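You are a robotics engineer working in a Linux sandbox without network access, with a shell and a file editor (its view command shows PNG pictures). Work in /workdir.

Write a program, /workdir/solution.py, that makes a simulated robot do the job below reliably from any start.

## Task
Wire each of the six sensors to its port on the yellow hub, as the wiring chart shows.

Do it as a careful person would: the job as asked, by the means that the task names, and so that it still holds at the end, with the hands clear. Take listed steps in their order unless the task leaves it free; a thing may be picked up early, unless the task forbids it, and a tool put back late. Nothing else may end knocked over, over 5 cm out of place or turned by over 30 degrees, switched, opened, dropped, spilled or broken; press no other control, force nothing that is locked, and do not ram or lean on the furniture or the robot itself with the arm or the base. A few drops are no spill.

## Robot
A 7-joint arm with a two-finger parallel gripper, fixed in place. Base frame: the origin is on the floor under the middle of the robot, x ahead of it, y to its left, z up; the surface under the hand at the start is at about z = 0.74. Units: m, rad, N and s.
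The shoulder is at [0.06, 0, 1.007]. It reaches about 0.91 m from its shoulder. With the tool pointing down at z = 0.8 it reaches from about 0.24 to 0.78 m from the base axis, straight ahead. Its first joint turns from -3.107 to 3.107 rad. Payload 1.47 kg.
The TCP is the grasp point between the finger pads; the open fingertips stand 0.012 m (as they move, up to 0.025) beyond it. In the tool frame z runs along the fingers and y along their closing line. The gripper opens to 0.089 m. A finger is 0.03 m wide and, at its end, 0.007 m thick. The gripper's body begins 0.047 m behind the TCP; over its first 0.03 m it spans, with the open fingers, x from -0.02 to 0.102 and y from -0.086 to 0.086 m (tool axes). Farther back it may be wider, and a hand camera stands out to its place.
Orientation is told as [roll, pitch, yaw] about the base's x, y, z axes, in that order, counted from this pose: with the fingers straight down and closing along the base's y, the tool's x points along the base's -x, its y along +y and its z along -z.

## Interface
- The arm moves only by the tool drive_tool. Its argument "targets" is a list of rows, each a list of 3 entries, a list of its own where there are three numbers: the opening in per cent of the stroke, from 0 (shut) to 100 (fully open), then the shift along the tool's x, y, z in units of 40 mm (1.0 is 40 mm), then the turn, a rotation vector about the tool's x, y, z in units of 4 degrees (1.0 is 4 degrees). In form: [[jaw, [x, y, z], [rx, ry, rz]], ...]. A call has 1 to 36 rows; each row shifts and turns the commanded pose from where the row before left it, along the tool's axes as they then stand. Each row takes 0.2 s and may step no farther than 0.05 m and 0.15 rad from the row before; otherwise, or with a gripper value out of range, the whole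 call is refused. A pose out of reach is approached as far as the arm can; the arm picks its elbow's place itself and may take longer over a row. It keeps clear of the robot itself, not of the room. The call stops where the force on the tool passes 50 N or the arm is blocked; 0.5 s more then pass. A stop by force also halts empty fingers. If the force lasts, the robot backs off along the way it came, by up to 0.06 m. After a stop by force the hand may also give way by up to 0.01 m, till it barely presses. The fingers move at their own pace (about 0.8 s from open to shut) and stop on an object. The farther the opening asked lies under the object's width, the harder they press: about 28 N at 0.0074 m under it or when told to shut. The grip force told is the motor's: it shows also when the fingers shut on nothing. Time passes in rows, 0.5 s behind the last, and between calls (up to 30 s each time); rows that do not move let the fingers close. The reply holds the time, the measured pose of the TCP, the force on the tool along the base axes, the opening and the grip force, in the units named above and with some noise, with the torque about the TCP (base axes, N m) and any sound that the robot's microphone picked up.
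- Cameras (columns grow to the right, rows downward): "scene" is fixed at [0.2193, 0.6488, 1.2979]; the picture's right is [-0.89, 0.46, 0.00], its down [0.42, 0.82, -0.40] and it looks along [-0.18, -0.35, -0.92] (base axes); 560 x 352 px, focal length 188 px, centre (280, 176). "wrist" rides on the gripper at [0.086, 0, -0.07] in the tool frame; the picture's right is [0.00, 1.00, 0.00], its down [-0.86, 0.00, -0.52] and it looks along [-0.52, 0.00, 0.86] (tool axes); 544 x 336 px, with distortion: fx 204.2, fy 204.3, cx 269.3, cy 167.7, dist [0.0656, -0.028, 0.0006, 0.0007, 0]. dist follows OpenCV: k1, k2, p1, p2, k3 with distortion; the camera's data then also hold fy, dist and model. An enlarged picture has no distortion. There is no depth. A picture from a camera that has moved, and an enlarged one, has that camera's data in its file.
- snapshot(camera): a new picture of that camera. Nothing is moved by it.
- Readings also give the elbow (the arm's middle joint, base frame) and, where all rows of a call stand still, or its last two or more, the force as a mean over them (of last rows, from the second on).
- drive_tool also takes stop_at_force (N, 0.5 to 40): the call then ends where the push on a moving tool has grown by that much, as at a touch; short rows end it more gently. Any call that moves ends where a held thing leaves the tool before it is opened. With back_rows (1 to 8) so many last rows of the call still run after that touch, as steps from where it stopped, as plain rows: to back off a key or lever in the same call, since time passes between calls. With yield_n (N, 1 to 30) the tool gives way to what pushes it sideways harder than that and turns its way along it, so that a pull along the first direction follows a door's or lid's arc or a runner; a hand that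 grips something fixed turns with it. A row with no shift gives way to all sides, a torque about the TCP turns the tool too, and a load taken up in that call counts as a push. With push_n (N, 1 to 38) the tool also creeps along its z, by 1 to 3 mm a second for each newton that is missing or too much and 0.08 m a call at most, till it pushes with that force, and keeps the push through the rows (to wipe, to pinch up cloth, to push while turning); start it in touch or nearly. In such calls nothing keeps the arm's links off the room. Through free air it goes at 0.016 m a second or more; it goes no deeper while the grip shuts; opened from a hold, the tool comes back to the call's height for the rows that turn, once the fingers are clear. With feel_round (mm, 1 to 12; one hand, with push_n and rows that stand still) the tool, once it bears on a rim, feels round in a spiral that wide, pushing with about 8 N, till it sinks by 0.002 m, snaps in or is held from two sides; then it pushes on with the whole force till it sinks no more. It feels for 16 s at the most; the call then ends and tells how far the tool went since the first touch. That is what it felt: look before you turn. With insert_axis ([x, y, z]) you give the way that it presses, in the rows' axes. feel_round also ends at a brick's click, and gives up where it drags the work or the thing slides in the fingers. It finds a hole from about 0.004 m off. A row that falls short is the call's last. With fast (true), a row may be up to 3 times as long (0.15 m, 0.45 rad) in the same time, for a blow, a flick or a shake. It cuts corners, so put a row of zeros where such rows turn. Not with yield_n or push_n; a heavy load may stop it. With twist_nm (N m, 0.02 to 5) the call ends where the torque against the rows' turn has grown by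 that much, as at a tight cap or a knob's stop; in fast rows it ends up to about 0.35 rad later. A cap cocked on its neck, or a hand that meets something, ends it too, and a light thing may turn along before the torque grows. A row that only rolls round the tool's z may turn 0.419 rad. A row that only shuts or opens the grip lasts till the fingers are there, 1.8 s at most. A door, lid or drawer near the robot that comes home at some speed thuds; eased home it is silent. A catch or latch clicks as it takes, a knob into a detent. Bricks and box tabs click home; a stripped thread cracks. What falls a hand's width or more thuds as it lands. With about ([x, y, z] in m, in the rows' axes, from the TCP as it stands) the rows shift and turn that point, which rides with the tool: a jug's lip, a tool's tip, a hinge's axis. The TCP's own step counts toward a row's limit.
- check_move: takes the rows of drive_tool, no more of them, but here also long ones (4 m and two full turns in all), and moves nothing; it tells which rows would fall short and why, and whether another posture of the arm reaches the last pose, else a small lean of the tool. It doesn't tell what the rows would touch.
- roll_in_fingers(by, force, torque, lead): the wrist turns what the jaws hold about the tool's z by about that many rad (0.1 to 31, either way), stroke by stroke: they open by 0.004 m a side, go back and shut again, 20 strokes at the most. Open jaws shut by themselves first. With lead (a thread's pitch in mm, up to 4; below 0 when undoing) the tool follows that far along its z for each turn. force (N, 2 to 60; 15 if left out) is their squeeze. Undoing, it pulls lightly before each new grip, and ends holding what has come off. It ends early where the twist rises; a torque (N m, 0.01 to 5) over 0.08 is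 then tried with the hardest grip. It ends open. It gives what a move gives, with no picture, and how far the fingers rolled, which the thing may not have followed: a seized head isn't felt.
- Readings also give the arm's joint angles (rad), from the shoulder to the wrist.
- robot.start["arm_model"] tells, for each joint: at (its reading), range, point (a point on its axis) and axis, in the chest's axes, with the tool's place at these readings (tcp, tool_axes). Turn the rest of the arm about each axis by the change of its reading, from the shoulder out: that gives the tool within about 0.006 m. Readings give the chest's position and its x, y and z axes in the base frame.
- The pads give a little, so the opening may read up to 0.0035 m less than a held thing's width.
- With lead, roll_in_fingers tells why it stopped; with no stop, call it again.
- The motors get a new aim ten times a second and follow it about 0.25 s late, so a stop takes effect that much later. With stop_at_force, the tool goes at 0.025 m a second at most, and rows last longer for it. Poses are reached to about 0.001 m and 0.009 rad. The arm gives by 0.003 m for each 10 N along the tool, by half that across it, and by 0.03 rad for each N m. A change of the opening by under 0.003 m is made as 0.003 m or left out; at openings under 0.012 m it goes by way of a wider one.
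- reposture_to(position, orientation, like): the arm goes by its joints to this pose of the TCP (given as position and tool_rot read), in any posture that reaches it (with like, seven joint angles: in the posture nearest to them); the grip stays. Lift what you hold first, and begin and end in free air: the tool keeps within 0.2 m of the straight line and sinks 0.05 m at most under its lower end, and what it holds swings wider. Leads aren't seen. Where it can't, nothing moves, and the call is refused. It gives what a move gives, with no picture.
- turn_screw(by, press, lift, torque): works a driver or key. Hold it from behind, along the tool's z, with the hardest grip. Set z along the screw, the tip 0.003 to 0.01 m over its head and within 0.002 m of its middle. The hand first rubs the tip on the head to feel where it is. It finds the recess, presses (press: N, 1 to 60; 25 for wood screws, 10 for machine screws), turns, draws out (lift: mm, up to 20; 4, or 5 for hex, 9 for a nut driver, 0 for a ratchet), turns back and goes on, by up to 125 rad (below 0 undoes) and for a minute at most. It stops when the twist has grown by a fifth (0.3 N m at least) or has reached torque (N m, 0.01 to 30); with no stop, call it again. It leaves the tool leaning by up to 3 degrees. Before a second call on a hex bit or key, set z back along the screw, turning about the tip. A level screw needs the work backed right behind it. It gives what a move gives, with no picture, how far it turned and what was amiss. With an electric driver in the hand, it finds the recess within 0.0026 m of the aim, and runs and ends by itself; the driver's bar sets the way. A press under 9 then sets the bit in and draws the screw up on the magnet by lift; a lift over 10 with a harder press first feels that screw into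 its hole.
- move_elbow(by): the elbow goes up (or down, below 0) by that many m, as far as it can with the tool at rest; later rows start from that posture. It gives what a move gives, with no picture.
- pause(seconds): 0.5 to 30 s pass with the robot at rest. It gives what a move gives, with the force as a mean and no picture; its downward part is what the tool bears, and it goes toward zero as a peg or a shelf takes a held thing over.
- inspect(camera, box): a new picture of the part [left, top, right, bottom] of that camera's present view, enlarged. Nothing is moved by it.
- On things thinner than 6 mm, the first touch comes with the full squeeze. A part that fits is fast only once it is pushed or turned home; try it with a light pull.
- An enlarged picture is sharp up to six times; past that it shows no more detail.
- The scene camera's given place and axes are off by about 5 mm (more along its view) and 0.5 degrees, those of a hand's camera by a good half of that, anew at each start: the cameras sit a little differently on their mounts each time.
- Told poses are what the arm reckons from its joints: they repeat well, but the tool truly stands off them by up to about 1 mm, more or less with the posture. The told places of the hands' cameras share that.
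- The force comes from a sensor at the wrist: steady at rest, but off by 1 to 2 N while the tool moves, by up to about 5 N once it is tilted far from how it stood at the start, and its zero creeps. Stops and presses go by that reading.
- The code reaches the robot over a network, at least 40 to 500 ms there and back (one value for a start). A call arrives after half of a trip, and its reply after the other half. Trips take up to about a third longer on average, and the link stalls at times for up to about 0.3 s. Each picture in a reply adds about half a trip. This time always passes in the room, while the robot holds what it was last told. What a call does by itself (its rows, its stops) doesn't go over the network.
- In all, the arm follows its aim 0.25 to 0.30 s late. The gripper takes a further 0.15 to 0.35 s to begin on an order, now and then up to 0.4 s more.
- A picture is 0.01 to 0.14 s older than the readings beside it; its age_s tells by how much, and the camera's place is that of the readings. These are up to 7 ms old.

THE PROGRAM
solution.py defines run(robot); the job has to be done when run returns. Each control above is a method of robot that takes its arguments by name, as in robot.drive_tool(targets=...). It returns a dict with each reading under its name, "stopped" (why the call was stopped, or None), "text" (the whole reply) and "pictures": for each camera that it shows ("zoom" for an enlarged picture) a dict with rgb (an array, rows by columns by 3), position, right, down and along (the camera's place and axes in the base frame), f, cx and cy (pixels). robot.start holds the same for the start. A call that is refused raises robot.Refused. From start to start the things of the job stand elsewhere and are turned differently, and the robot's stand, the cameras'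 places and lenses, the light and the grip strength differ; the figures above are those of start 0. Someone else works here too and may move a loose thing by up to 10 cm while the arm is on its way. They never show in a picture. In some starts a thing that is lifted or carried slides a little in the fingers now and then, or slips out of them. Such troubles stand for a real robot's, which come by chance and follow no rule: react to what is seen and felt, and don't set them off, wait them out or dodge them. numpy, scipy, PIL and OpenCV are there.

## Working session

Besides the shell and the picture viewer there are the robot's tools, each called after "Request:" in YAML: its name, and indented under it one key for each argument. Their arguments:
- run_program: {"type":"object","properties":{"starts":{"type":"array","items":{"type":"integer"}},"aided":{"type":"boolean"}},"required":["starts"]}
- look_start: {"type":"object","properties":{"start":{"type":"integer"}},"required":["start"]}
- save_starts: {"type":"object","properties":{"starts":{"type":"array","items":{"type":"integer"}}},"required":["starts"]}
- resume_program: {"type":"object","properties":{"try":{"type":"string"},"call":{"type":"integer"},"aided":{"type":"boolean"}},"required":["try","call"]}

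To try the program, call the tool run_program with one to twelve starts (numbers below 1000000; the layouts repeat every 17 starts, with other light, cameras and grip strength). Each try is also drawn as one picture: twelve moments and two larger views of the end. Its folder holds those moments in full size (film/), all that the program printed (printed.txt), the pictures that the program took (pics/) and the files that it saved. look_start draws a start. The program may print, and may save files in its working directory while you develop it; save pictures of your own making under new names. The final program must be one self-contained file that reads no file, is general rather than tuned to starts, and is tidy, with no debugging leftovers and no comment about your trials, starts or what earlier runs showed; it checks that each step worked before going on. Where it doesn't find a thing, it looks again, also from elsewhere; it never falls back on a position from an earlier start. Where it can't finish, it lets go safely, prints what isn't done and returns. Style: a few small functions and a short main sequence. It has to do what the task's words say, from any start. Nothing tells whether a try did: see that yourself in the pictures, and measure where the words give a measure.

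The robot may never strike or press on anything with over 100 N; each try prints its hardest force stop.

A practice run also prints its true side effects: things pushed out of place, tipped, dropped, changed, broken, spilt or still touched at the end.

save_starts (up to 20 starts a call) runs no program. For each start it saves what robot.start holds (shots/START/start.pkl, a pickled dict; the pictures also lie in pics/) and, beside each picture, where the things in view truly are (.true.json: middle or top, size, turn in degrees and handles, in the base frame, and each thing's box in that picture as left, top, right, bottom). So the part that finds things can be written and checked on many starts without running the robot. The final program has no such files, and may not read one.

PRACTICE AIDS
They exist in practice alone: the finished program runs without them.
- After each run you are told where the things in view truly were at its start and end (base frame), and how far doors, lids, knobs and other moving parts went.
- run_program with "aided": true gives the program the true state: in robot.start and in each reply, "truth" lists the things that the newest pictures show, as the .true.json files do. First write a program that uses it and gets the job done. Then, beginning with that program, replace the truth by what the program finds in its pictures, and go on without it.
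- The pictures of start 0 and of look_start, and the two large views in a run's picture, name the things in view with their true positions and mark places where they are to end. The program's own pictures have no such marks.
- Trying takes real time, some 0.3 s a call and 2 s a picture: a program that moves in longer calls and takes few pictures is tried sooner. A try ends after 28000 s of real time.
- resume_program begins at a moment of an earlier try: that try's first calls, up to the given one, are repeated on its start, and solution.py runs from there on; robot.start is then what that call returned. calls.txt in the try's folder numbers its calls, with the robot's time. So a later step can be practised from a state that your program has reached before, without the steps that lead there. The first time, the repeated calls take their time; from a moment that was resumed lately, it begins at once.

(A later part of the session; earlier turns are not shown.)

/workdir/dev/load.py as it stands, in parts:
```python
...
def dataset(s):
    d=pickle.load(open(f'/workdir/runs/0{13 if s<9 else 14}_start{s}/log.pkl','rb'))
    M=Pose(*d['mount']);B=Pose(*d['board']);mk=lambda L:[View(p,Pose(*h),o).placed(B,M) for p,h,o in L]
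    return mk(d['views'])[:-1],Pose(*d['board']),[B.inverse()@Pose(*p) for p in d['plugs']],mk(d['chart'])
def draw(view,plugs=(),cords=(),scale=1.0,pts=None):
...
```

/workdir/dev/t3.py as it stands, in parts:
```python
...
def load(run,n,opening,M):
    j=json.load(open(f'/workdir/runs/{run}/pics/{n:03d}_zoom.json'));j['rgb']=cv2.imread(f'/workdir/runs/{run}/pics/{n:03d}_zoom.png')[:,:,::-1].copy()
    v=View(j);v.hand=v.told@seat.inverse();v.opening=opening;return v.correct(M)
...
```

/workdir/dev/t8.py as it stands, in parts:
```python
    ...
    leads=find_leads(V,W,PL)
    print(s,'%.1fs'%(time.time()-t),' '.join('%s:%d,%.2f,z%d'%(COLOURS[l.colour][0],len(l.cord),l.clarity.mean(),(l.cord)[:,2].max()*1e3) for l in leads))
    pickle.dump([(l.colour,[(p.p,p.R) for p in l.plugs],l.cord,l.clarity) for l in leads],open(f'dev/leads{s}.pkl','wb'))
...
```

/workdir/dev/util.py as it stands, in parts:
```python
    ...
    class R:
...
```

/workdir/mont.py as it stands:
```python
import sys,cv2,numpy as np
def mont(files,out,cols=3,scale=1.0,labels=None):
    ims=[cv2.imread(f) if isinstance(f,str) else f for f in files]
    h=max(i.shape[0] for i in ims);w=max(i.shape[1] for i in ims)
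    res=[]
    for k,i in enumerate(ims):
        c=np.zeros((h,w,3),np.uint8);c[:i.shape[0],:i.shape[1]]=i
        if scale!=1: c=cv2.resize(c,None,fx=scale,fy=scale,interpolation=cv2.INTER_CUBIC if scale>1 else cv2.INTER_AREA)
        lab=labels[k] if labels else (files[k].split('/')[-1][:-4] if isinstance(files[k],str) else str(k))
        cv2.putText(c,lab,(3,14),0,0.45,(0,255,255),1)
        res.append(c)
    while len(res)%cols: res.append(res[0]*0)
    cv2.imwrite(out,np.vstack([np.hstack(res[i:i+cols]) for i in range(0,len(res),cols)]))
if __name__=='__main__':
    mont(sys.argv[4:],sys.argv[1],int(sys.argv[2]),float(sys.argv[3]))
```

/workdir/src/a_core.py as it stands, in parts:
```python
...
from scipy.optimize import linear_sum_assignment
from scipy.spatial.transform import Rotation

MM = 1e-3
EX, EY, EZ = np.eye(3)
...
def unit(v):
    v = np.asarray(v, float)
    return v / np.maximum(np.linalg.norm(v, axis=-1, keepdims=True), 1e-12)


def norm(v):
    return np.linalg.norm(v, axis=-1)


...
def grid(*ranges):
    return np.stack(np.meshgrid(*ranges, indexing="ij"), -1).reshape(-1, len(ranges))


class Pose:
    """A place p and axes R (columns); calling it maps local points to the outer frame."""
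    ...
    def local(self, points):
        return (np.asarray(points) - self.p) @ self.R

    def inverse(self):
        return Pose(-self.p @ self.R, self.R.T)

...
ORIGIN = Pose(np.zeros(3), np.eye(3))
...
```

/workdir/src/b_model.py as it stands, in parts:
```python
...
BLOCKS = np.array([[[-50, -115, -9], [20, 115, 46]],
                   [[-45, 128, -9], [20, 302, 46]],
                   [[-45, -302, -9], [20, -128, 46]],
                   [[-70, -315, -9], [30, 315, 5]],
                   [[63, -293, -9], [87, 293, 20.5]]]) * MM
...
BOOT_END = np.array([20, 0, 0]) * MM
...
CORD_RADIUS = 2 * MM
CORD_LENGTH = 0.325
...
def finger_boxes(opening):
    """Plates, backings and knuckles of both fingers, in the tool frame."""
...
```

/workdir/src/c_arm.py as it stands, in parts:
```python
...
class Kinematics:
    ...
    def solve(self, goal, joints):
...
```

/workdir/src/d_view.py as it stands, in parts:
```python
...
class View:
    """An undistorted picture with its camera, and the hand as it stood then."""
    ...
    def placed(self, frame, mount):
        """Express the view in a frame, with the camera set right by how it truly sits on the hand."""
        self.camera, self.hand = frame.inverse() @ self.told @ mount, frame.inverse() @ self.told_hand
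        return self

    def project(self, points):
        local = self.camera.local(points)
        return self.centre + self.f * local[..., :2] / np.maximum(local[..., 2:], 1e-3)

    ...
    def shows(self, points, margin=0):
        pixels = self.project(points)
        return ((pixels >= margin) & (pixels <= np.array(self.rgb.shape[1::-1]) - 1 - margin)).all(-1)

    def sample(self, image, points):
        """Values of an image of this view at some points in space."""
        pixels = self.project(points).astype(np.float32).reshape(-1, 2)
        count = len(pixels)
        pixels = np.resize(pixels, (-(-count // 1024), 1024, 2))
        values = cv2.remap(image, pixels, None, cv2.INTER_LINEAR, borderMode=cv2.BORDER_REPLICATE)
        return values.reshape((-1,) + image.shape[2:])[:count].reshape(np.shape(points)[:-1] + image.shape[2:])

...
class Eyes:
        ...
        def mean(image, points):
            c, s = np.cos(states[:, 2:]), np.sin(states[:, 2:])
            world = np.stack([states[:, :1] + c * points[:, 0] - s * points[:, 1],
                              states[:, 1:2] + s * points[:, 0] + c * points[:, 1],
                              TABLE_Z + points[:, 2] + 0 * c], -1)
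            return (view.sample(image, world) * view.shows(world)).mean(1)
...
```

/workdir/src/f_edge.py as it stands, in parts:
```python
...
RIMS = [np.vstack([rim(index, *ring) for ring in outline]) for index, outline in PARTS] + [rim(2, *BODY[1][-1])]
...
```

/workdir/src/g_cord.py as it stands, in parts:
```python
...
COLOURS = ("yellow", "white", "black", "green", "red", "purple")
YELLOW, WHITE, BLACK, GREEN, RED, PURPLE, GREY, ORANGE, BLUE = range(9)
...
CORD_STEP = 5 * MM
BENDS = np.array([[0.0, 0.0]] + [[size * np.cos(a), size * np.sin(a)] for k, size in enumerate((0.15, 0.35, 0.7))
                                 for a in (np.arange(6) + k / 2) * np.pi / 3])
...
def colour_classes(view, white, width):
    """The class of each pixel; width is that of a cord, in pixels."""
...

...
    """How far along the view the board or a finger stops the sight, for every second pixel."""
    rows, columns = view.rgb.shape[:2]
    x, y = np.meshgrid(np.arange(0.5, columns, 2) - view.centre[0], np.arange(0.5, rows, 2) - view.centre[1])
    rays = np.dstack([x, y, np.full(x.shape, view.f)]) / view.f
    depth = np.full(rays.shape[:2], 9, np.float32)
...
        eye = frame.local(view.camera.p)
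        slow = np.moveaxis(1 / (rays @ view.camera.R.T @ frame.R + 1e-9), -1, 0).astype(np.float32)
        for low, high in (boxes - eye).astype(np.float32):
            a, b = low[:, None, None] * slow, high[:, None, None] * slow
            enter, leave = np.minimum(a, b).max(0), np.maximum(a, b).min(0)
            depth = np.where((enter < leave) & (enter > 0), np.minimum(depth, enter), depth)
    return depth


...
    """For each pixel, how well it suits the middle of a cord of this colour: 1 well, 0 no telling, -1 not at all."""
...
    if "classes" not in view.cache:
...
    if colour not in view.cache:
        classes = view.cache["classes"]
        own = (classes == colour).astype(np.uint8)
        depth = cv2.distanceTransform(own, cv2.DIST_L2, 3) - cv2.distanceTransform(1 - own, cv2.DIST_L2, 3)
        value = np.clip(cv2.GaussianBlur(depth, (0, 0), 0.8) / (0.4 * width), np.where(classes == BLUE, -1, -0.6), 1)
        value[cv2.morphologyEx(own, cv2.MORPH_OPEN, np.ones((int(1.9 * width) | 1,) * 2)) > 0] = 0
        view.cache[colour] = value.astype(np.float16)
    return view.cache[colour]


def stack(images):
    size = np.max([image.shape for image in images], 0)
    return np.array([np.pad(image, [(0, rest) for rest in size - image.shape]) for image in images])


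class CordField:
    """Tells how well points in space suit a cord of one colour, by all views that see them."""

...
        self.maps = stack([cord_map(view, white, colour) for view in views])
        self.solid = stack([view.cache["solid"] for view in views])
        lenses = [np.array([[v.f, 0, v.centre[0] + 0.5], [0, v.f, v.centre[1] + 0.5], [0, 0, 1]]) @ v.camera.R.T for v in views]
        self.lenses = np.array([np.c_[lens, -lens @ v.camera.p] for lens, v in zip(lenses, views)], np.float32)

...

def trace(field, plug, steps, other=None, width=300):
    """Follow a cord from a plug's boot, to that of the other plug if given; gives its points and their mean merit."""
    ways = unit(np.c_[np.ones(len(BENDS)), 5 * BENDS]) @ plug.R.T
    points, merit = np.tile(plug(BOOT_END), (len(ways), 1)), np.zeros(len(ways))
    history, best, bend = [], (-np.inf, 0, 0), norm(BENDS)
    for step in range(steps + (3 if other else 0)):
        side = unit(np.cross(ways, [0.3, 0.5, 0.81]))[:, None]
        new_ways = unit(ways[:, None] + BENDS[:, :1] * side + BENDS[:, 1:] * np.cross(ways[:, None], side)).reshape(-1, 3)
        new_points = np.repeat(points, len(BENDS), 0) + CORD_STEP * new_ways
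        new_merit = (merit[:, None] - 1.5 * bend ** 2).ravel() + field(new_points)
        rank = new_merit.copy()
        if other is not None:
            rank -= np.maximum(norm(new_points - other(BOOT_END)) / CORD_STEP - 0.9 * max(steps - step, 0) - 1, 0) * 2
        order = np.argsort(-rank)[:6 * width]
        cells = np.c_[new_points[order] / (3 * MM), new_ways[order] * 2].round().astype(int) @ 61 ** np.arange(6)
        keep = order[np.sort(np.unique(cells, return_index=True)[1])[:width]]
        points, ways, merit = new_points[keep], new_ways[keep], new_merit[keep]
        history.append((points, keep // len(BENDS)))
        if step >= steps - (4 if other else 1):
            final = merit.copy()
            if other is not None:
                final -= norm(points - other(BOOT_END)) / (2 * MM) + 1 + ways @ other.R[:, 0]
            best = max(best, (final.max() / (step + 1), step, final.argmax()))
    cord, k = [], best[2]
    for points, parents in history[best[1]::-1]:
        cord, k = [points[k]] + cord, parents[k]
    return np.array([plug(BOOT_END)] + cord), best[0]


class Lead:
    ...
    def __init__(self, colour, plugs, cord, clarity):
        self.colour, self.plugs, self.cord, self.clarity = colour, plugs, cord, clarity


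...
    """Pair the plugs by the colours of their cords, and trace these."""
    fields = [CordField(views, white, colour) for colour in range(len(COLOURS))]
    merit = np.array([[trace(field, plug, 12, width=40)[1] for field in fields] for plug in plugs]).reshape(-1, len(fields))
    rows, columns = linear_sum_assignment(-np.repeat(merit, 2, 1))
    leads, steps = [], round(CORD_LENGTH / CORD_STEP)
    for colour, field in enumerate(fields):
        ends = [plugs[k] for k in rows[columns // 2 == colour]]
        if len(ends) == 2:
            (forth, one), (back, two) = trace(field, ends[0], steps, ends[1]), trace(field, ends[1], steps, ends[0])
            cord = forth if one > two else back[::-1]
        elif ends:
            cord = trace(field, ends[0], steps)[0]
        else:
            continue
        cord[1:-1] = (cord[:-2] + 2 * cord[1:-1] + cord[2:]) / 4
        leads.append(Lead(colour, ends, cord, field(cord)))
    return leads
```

View /workdir/v/o.png

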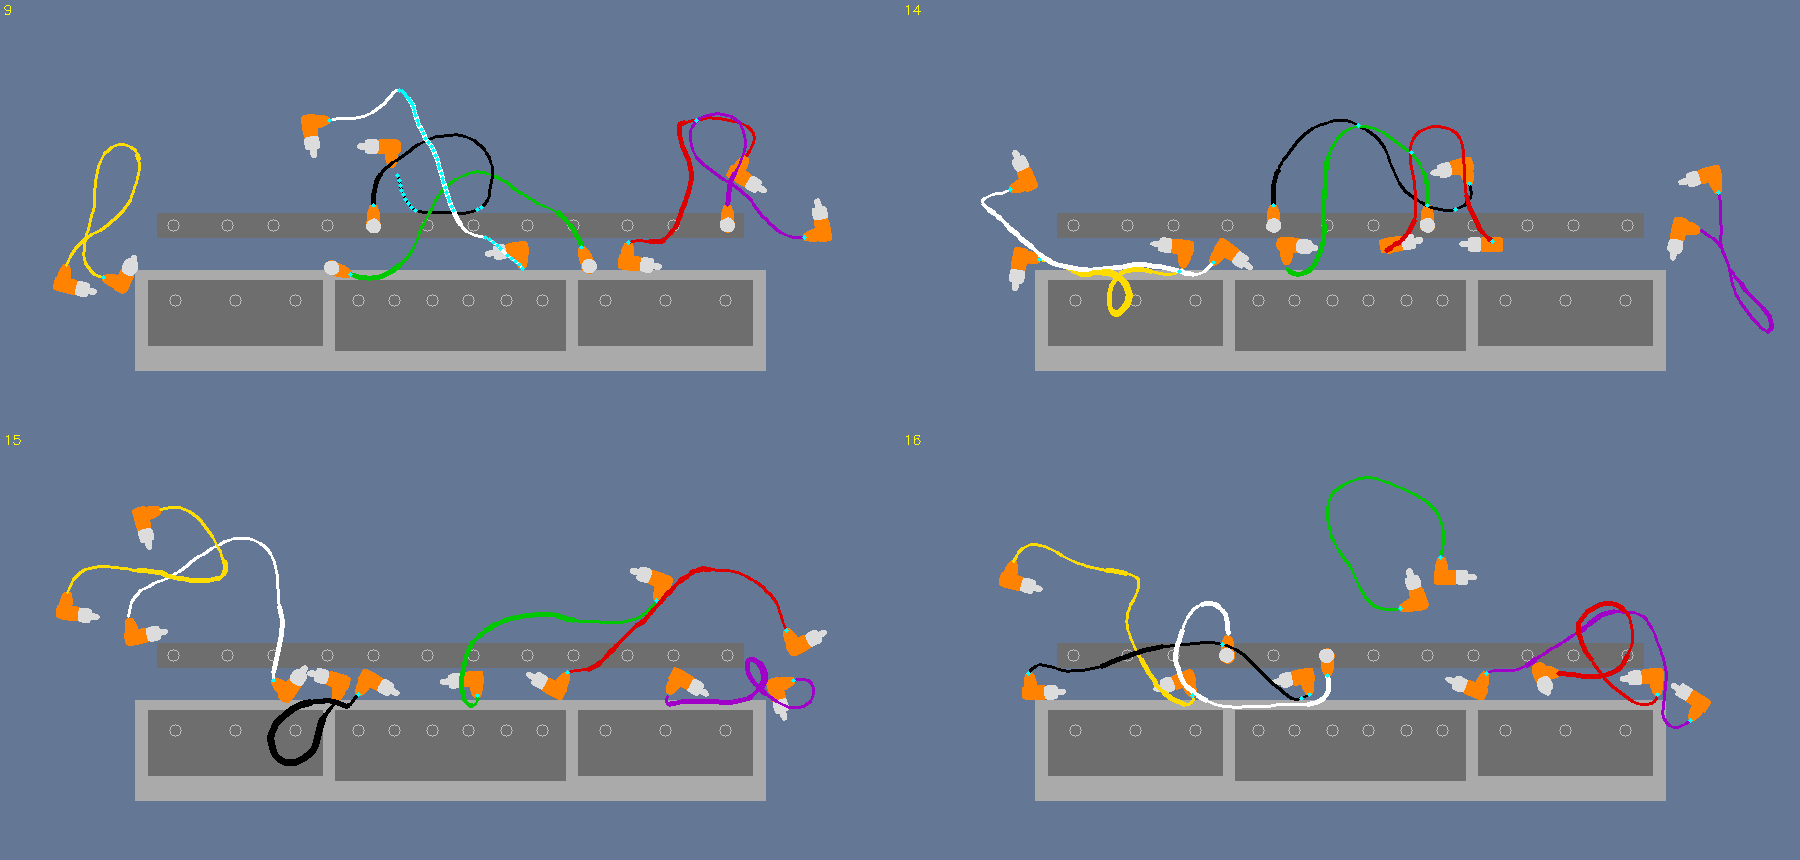

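```bash
cd /workdir; python3 - <<'E'
s=open('src/g_cord.py').read()
s=s.replace('''    if "classes" not in view.cache:
        view.cache["classes"], view.cache["solid"] = colour_classes(view, white, width), solid_depth(view)
''','''    if "classes" not in view.cache:
        view.cache["classes"] = colour_classes(view, white, width)
''')
s=s.replace('''def solid_depth(view):
    """How far along the view the board or a finger stops the sight, for every second pixel."""''','''def solid_depth(view, plugs):
    """How far along the view the board, a finger or a plug stops the sight, for every second pixel."""''')
s=s.replace('''depth)
    return depth
''','''depth)
    for plug, corners in itertools.product([p for p in plugs if view.shows(p.p, -50)], RIMS[:4]):
        covered = np.zeros(depth.shape, np.uint8)
        cv2.fillConvexPoly(covered, cv2.convexHull((view.project(plug(corners)) / 2).astype(np.int32)), 1)
        depth[covered > 0] = np.minimum(depth[covered > 0], view.camera.local(plug(corners.mean(0)))[2] - 4 * MM)
    return depth
''')
s=s.replace('''    def __init__(self, views, white, colour):''','''    def __init__(self, views, solid, white, colour):''')
s=s.replace('''        self.solid = stack([view.cache["solid"] for view in views])
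''','''        self.solid = solid
''')
s=s.replace('''    fields = [CordField(views, white, colour)''','''    solid = stack([solid_depth(view, plugs) for view in views])
    fields = [CordField(views, solid, white, colour)''')
open('src/g_cord.py','w').write(s)
E
(python3 dev/t8.py 0 1 2 3 4 5 6 10 13 >/tmp/a.txt & python3 dev/t8.py 14 15 16 > /tmp/b.txt; wait; cat /tmp/a.txt /tmp/b.txt);  python3 dev/t8.py 7 8 9 11 12 3
```

```text
0 4.4s y:67,0.73,z71 w:66,0.49,z83 b:65,0.70,z31 g:65,0.82,z20 r:65,0.77,z38 p:67,0.84,z40
1 4.0s y:66,0.71,z72 w:65,0.63,z72 b:66,0.69,z66 g:66,0.79,z75 r:66,0.81,z25 p:67,0.79,z33
2 4.5s y:63,0.78,z31 w:66,0.85,z34 b:66,0.79,z38 g:65,0.83,z55 r:67,0.66,z56 p:67,0.79,z88
3 4.2s y:66,0.79,z58 w:65,0.79,z37 b:66,0.62,z135 g:67,0.52,z40 r:65,0.80,z7 p:65,0.90,z27
4 4.4s y:67,0.76,z39 w:65,0.69,z44 b:65,0.76,z24 g:65,0.81,z43 r:65,0.83,z38 p:66,0.81,z41
5 4.2s y:66,0.79,z51 w:66,0.74,z66 b:65,0.74,z55 g:66,0.88,z40 r:65,0.82,z40 p:66,0.82,z67
6 4.3s y:67,0.73,z70 w:64,0.72,z59 b:64,0.63,z107 g:66,0.81,z50 r:65,0.76,z73 p:66,0.79,z56
10 4.3s y:67,0.82,z25 w:66,0.75,z38 b:65,0.68,z27 g:65,0.72,z117 r:64,0.83,z46 p:67,0.82,z14
13 4.0s y:66,0.73,z91 w:68,0.66,z44 b:65,0.77,z37 g:65,0.82,z55 r:63,0.77,z40 p:65,0.64,z38
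14 4.6s y:66,0.55,z104 w:66,0.68,z50 b:66,0.65,z38 g:66,0.82,z38 r:64,0.76,z41 p:66,0.70,z46
15 4.5s y:67,0.78,z69 w:65,0.76,z34 b:65,0.53,z104 g:66,0.83,z70 r:65,0.82,z58 p:66,0.67,z77
16 4.6s y:67,0.77,z27 w:65,0.69,z39 b:64,0.69,z27 g:66,0.86,z16 r:65,0.81,z36 p:66,0.75,z27
7 4.4s y:67,0.76,z33 w:65,0.63,z75 b:66,0.65,z73 g:68,0.38,z114 r:65,0.83,z37 p:66,0.81,z31
8 4.2s y:65,0.75,z13 w:65,0.74,z30 b:66,0.64,z38 g:66,0.85,z55 r:65,0.75,z38 p:67,0.72,z43
9 4.6s y:67,0.79,z25 w:68,-0.19,z49 b:69,0.56,z38 g:66,0.87,z37 r:64,0.70,z69 p:66,0.74,z39
11 4.5s y:67,0.73,z10 w:66,0.81,z37 b:63,0.61,z69 g:65,0.36,z87 r:65,0.83,z46 p:66,0.85,z31
12 4.8s y:66,0.83,z37 w:66,0.69,z37 b:69,0.23,z32 g:66,0.71,z49 r:65,0.82,z14 p:67,0.77,z43
3 4.5s y:66,0.79,z58 w:65,0.79,z37 b:66,0.62,z135 g:67,0.52,z40 r:65,0.80,z7 p:65,0.90,z27
```

View /workdir/v/o.png

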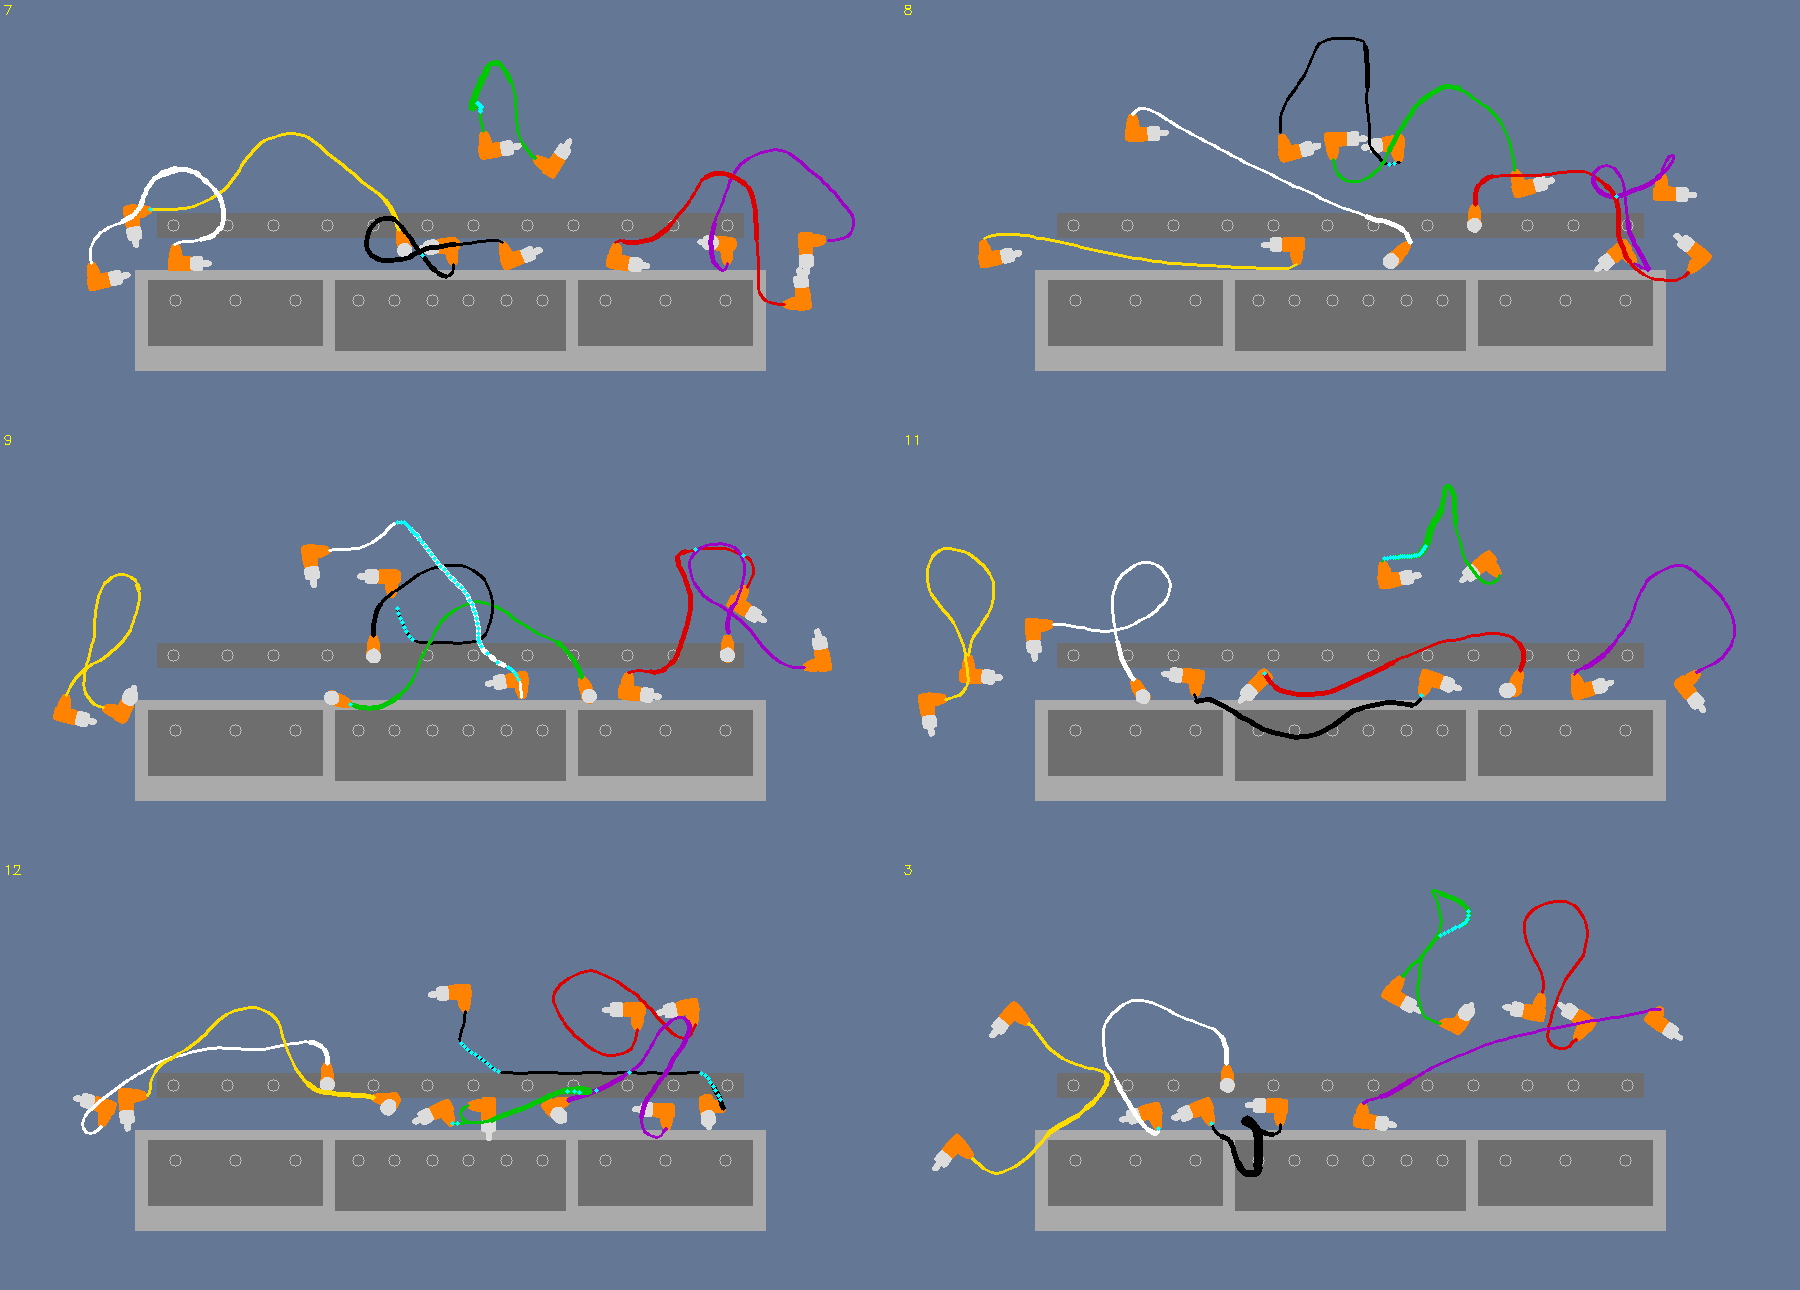

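```bash
cd /workdir; python3 - <<'E'
s=open('src/g_cord.py').read()
a=s.index('def solid_depth');b=s.index('def stack')
s=s[:a]+'''def solid_depth(view, plugs):
    """How far along the view the board, a finger or a plug stops the sight, for every second pixel."""
    rows, columns = view.rgb.shape[:2]
    x, y = np.meshgrid(np.arange(0.5, columns, 2) - view.centre[0], np.arange(0.5, rows, 2) - view.centre[1])
    rays = np.dstack([x, y, np.full(x.shape, view.f)]) @ view.camera.R.T / view.f
    depth = np.full(x.shape, 9, np.float32)
    for frame, boxes in ((ORIGIN, BLOCKS), (view.hand, finger_boxes(view.opening) + np.array([[-MM], [MM]]))):
        slow = np.moveaxis(1 / (rays @ frame.R + 1e-9), -1, 0).astype(np.float32)
        for low, high in (boxes - frame.local(view.camera.p)).astype(np.float32):
            a, b = low[:, None, None] * slow, high[:, None, None] * slow
            enter, leave = np.minimum(a, b).max(0), np.maximum(a, b).min(0)
            depth = np.where((enter < leave) & (enter > 0), np.minimum(depth, enter), depth)
    x, y, z = np.moveaxis(view.camera.p + rays * depth[..., None], -1, 0) / MM
    on_board, on_top = (depth < 9) & (z < 47), (np.abs(z - 5) < 0.1) | (np.abs(z - 20.5) < 0.1)
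    view.cache["like"] = {WHITE: on_board & (on_top | (x > 60)),
                          BLACK: on_board & ~on_top & ((x > 60) | (np.abs(y) > 116))}
    for plug, corners in itertools.product([p for p in plugs if view.shows(p.p, -50)], RIMS[:4]):
        covered = np.zeros(depth.shape, np.uint8)
        cv2.fillConvexPoly(covered, cv2.convexHull((view.project(plug(corners)) / 2).astype(np.int32)), 1)
        depth[covered > 0] = np.minimum(depth[covered > 0], view.camera.local(plug(corners.mean(0)))[2] - 4 * MM)
    return depth


def cord_map(view, white, colour):
    """For each pixel, how well it suits the middle of a cord of this colour: 1 well, 0 no telling, -1 not at all."""
    width = 2 * CORD_RADIUS * view.f / (view.camera.p[2] - 0.02)
    if "classes" not in view.cache:
        view.cache["classes"] = colour_classes(view, white, width)
    if colour not in view.cache:
        classes = view.cache["classes"]
        own = (classes == colour).astype(np.uint8)
        depth = cv2.distanceTransform(own, cv2.DIST_L2, 3) - cv2.distanceTransform(1 - own, cv2.DIST_L2, 3)
        value = np.clip(cv2.GaussianBlur(depth, (0, 0), 0.8) / (0.4 * width), np.where(classes == BLUE, -1, -0.6), 1)
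        value[cv2.morphologyEx(own, cv2.MORPH_OPEN, np.ones((int(1.9 * width) | 1,) * 2)) > 0] = 0
        if colour in view.cache["like"]:
            like = cv2.dilate(cv2.resize(view.cache["like"][colour].astype(np.uint8), own.shape[::-1]), np.ones((3, 3)))
            value[(like > 0) & (value > 0)] *= 0.25
        view.cache[colour] = value.astype(np.float16)
    return view.cache[colour]


'''+s[b:]
a=s.index('def trace')
s=s[:a]+'''def trace(field, plug, steps, ends=(), width=250):
    """Follow a cord from a plug's boot, to that of one of the ends if any are given.

    Gives its mean merit, its points and the plug at which it ends."""
    ways = unit(np.c_[np.ones(len(BENDS)), 5 * BENDS]) @ plug.R.T
    points, merit = np.tile(plug(BOOT_END), (len(ways), 1)), np.zeros(len(ways))
    boots = np.array([end(BOOT_END) for end in ends])
    history, best = [], (-np.inf, 0, 0)
    for step in range(steps + (3 if ends else 0)):
        side = unit(np.cross(ways, [0.3, 0.5, 0.81]))[:, None]
        ways = unit(ways[:, None] + BENDS[:, :1] * side + BENDS[:, 1:] * np.cross(ways[:, None], side)).reshape(-1, 3)
        points = np.repeat(points, len(BENDS), 0) + CORD_STEP * ways
        merit = (merit[:, None] - 1.5 * norm(BENDS) ** 2).ravel() + field(points)
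        miss = cdist(points, boots).min(1) / CORD_STEP if ends else 0 * merit
        order = np.argsort(2 * np.maximum(miss - 0.9 * max(steps - step, 0) - 1, 0) - merit)[:6 * width]
        cells = np.c_[points[order] / (3 * MM), ways[order] * 2].round().astype(int) @ 61 ** np.arange(6)
        keep = order[np.sort(np.unique(cells, return_index=True)[1])[:width]]
        points, ways, merit = points[keep], ways[keep], merit[keep]
        history.append((points, keep // len(BENDS)))
        if step >= steps - (4 if ends else 1):
            final = merit - 2.5 * miss[keep]
            best = max(best, (final.max() / (step + 1), step, final.argmax()))
    cord, k = [], best[2]
    for points, parents in history[best[1]::-1]:
        cord, k = [points[k]] + cord, parents[k]
    cord = np.array([plug(BOOT_END)] + cord)
    cord[1:-1] = (cord[:-2] + 2 * cord[1:-1] + cord[2:]) / 4
    return best[0], cord, ends[norm(boots - cord[-1]).argmin()] if ends else None


class Lead:
    """A cord as points from the first plug to the second, which may not have been found."""

    def __init__(self, colour, plugs, cord, clarity):
        self.colour, self.plugs, self.cord, self.clarity = colour, plugs, cord, clarity


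def find_leads(views, white, plugs):
    """Trace the cords from plug to plug, the clearest first."""
    solid = stack([solid_depth(view, plugs) for view in views])
    fields = {colour: CordField(views, solid, white, colour) for colour in range(len(COLOURS))}
    fit = {(plug, colour): trace(field, plug, 4, width=20)[0] + trace(field, plug, 10, width=30)[0]
           for plug in plugs for colour, field in fields.items()}
    plugs, leads, steps = list(plugs), [], round(CORD_LENGTH / CORD_STEP)
    for paired, least in ((True, 0.45), (True, 0.15), (False, 0.0)):
        if not plugs or not fields:
            break
        slots, traces = list(fields) * 2, []
        for row, column in zip(*linear_sum_assignment([[-fit[plug, colour] for colour in slots] for plug in plugs])):
            plug, colour = plugs[row], slots[column]
            ends = [end for end in plugs if paired and end is not plug and norm(end.p - plug.p) < CORD_LENGTH + 0.04]
            if ends or not paired:
                traces.append((*trace(fields[colour], plug, steps, ends), plug, colour))
        for merit, cord, end, plug, colour in sorted(traces, key=lambda t: -t[0]):
            own = [plug, end] if paired else [plug]
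            if merit > least and colour in fields and all(p in plugs for p in own):
                leads.append(Lead(colour, own, cord, fields.pop(colour)(cord)))
                plugs = [p for p in plugs if p not in own]
    return leads
'''
open('src/g_cord.py','w').write(s)
E
sed -i 's/^from scipy.spatial.transform import Rotation/from scipy.spatial.distance import cdist\nfrom scipy.spatial.transform import Rotation/' src/a_core.py
sed -i "s/' '.join('%s:%d,%.2f,z%d'%(COLOURS\[l.colour\]\[0\],len(l.cord),l.clarity.mean(),(l.cord)\[:,2\].max()\*1e3) for l in leads)/' '.join('%s%d:%.2f'%(COLOURS[l.colour][0],len(l.plugs),l.clarity.mean()) for l in leads)/" dev/t8.py
(python3 dev/t8.py 0 1 2 3 4 5 6 7 >/tmp/a.txt & python3 dev/t8.py 8 10 11 13 14 15 16 > /tmp/b.txt; wait; cat /tmp/a.txt /tmp/b.txt);  python3 dev/t8.py 0 1 9 12
```

```text
0 5.2s p2:0.83 g2:0.80 r2:0.77 y2:0.73 b2:0.68 w2:0.45
1 4.3s r2:0.81 g2:0.79 p2:0.78 b2:0.67 y2:0.57 w1:0.59
2 4.3s w2:0.84 b2:0.77 p2:0.79 g2:0.83 y2:0.78 r2:0.66
3 4.3s p2:0.89 y2:0.79 r2:0.79 w2:0.71 b2:0.53 g2:0.27
4 4.2s p2:0.81 g2:0.81 r2:0.82 y2:0.77 b2:0.75 w2:0.64
5 4.0s g2:0.89 p2:0.84 r2:0.82 y2:0.79 b2:0.75 w2:0.74
6 4.1s p2:0.81 g2:0.80 r2:0.76 y2:0.72 w2:0.67 b2:0.57
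7 4.2s r2:0.83 y2:0.76 p2:0.80 w2:0.60 b2:0.63 g2:0.30
8 4.6s g2:0.84 y2:0.75 r2:0.75 w2:0.69 p2:0.72 b2:0.64
10 4.5s p2:0.82 r2:0.82 y2:0.82 g2:0.72 w2:0.67 b2:0.60
11 4.5s p2:0.86 r2:0.83 w2:0.77 y2:0.74 b2:0.60 g2:0.45
13 3.9s g2:0.80 r2:0.77 y2:0.72 b2:0.69 w2:0.66 p2:0.64
14 4.1s g2:0.81 r2:0.77 p2:0.70 b2:0.65 w2:0.61 y2:0.55
15 4.3s r2:0.82 g2:0.83 y2:0.78 w2:0.74 p2:0.68 b2:0.48
16 4.1s g2:0.86 r2:0.81 p2:0.76 y2:0.77 b2:0.65 w2:0.52
0 4.3s p2:0.83 g2:0.80 r2:0.77 y2:0.73 b2:0.68 w2:0.45
1 3.8s r2:0.81 g2:0.79 p2:0.78 b2:0.67 y2:0.57 w1:0.59
9 4.0s g2:0.87 y2:0.79 b2:0.77 p2:0.73 r2:0.71 w2:0.60
12 4.2s y2:0.83 g2:0.87 r2:0.82 p2:0.77 b2:0.74 w2:0.67
```

View /workdir/v/o.png

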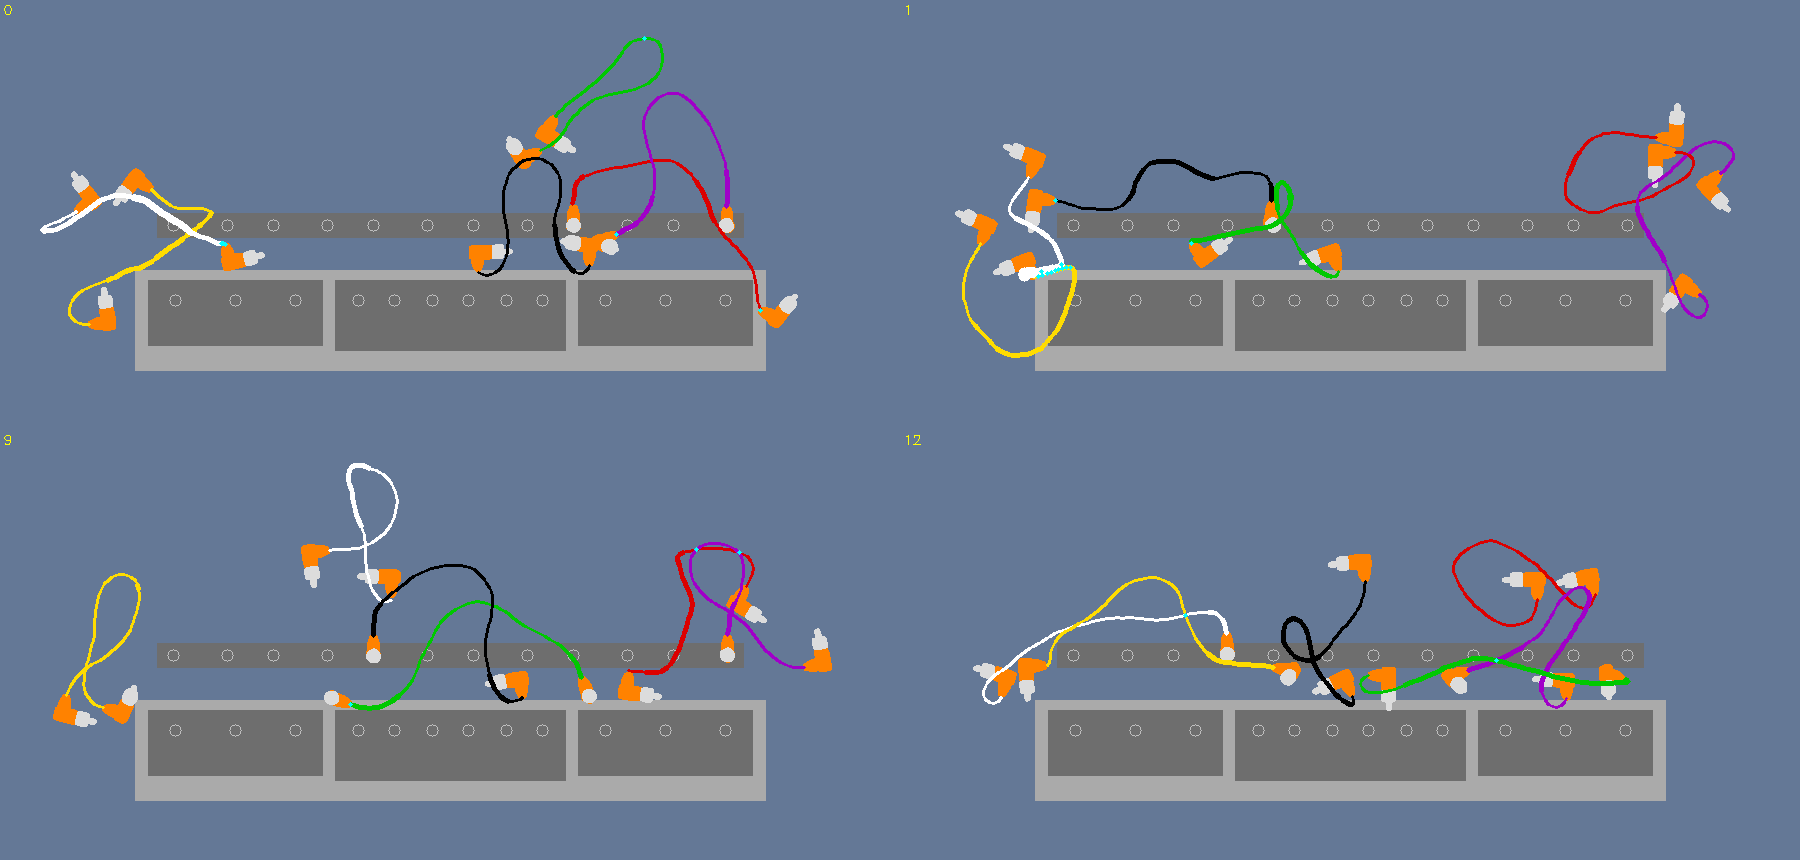

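```bash
cd /workdir; cat > dev/t11.py <<'E'
exec(open('/workdir/dev/load.py').read())
L=[]
for s in (5,12):
    V,B,PL,C=dataset(s)
    L+=[draw(C[0]),draw(C[1]),draw(C[3])];print(C[1].camera.p,C[1].camera.R[:,2])
mont(L,'v/o.png',3,1)
E
python3 dev/t11.py; ls shots | head -3; python3 -c "
import json,glob
f=sorted(glob.glob('/workdir/shots/0/**/*scene*.true.json',recursive=True))[0]
d=json.load(open(f))
for t in (d if isinstance(d,list) else d.get('things',d)):
    if 'plug' not in t['name'] and 'lead' not in t['name']: print({k:v for k,v in t.items() if k!='box'})
" | cut -c1-260
```

```text
[ 0.0463 -0.1057  0.3623] [ 0.6878  0.0054 -0.7259]
[ 0.0495 -0.1014  0.3625] [ 0.6852  0.0037 -0.7283]
0
1
10
```

View /workdir/v/o.png

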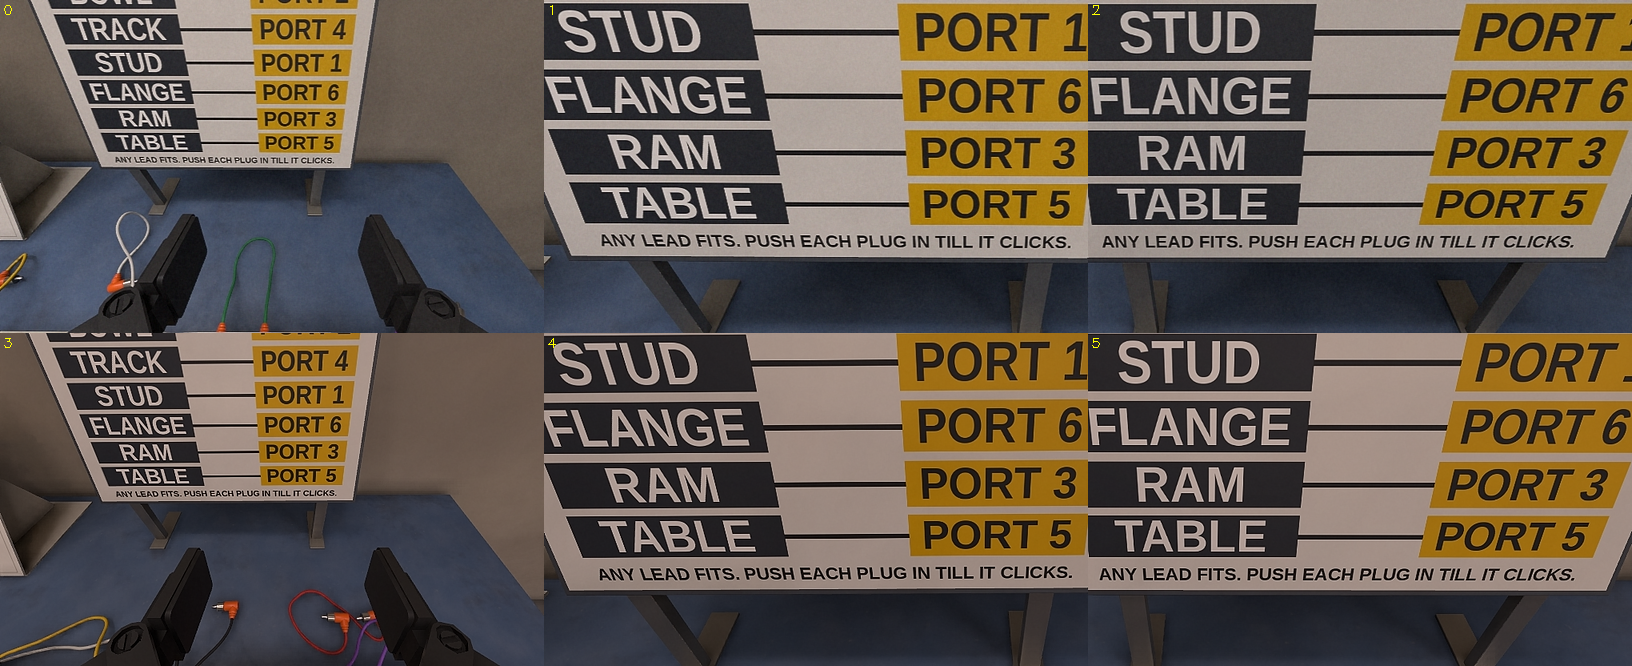

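```bash
cd /workdir; cat > dev/t12.py <<'E'
exec(open('/workdir/dev/load.py').read())
def tri(vs,px):
    A=0;b=0
    for v,p in zip(vs,px):
        r=v.rays(np.array(p,float));M=np.eye(3)-np.outer(r,r);A=A+M;b=b+M@v.camera.p
    return np.linalg.solve(A,b)
V,B,PL,C=dataset(5)
P=[tri([C[1],C[3]],p) for p in ([(33,224),(29,224)],[(209,4),(228,3)],[(366,225),(331,225)],[(354,4),(384,3)])]
for p in P: print(p)
n=unit(np.cross(P[2]-P[0],P[1]-P[0]));print(n)
def hit(v,px,p0,n):
    r=v.rays(np.array(px,float));return v.camera.p+r*((p0-v.camera.p)@n)/(r@n)
for px in ((101,167),(352,168),(391,0),(28,0),(257,152),(340,152),(252,41),(353,41),(201,150),(105,150)): print(px,hit(C[0],px,P[0],n))
for px in ((149,214),(163,214),(308,215),(322,215),(0,240),(30,215),(93,168),(465,165),(543,262)): print(px,hit(C[0],px,np.zeros(3),EZ))
for s in (0,3,9,12): 
    V,B,PL,C=dataset(s);print(s,B.p,np.degrees(np.arctan2(B.R[1,0],B.R[0,0])).round(), B.inverse().p)
E
python3 dev/t12.py
```

```text
[0.2812 0.1614 0.1637]
[0.3651 0.0324 0.2732]
[ 0.31   -0.0592  0.1396]
[ 0.3554 -0.0602  0.2761]
[-0.8669 -0.1646  0.4706]
(101, 167) [0.2689 0.1707 0.1443]
(352, 168) [ 0.3179 -0.2209  0.0976]
(391, 0) [ 0.4425 -0.2536  0.3157]
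(28, 0) [0.3616 0.1979 0.3247]
(257, 152) [ 0.3098 -0.0558  0.1404]
(340, 152) [ 0.3284 -0.196   0.1258]
(252, 41) [ 0.3844 -0.0549  0.2782]
(353, 41) [ 0.4091 -0.2017  0.2724]
(201, 150) [0.3   0.029 0.152]
(105, 150) [0.2825 0.1597 0.1655]
(149, 214) [0.2815 0.1735 0.    ]
(163, 214) [0.2817 0.1452 0.    ]
(308, 215) [ 0.282  -0.1472  0.    ]
(322, 215) [ 0.2822 -0.1753  0.    ]
(0, 240) [0.2232 0.4211 0.    ]
(30, 215) [0.277  0.4114 0.    ]
(93, 168) [0.4123 0.3709 0.    ]
(465, 165) [ 0.4312 -0.5464  0.    ]
(543, 262) [ 0.1914 -0.5423  0.    ]
0 [0.4248 0.4239 0.7407] 45.0 [-0.6006  0.0011 -0.7403]
3 [0.4947 0.3546 0.7398] 45.0 [-0.6024  0.0994 -0.7383]
9 [0.5494 0.0494 0.7409] -0.0 [-0.5525 -0.0494 -0.7387]
12 [ 0.4938 -0.2831  0.7389] -45.0 [-0.5473 -0.149  -0.7404]
```

```bash
cd /workdir; cat > dev/t13.py <<'E'
exec(open('/workdir/dev/load.py').read())
L=[]
for s in (0,5,10,12):
    d=pickle.load(open(f'/workdir/runs/0{13 if s<9 else 14}_start{s}/log.pkl','rb'))
    M=Pose(*d['mount']);B=Pose(*d['board'])
    st=pickle.load(open(f'/workdir/shots/{s}/start.pkl','rb'))
    cell=.0025;xs=np.arange(.5,-.5,-cell);ys=np.arange(.9,-.7,-cell);G=grid(xs,ys,[0])
    im=np.zeros((len(G),3),np.float32)
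    vs=[View(st['pictures']['scene']).placed(B,ORIGIN)]+[View(p,Pose(*h),o).placed(B,M) for p,h,o in [d['chart'][2],d['views'][-1]]+d['views'][18:22]+d['views'][2:6]+d['views'][12:16]]
    for v in vs:
        ok=v.shows(G)&(v.camera.local(G)[:,2]>0.05);im[ok]=v.sample(v.rgb.astype(np.float32),G[ok])
    im=np.ascontiguousarray(im.reshape(len(xs),len(ys),3)[:,:,::-1].astype(np.uint8))
    for k in range(0,640,40): cv2.line(im,(k,0),(k,400),(0,255,255) if k==360 else (90,90,90))
    for k in range(0,400,40): cv2.line(im,(0,k),(640,k),(0,255,255) if k==200 else (90,90,90))
    L.append(im)
mont(L,'v/o.png',2,1.3,['0','5','10','12'])
E
python3 dev/t13.py
```

```text
(no output)
```

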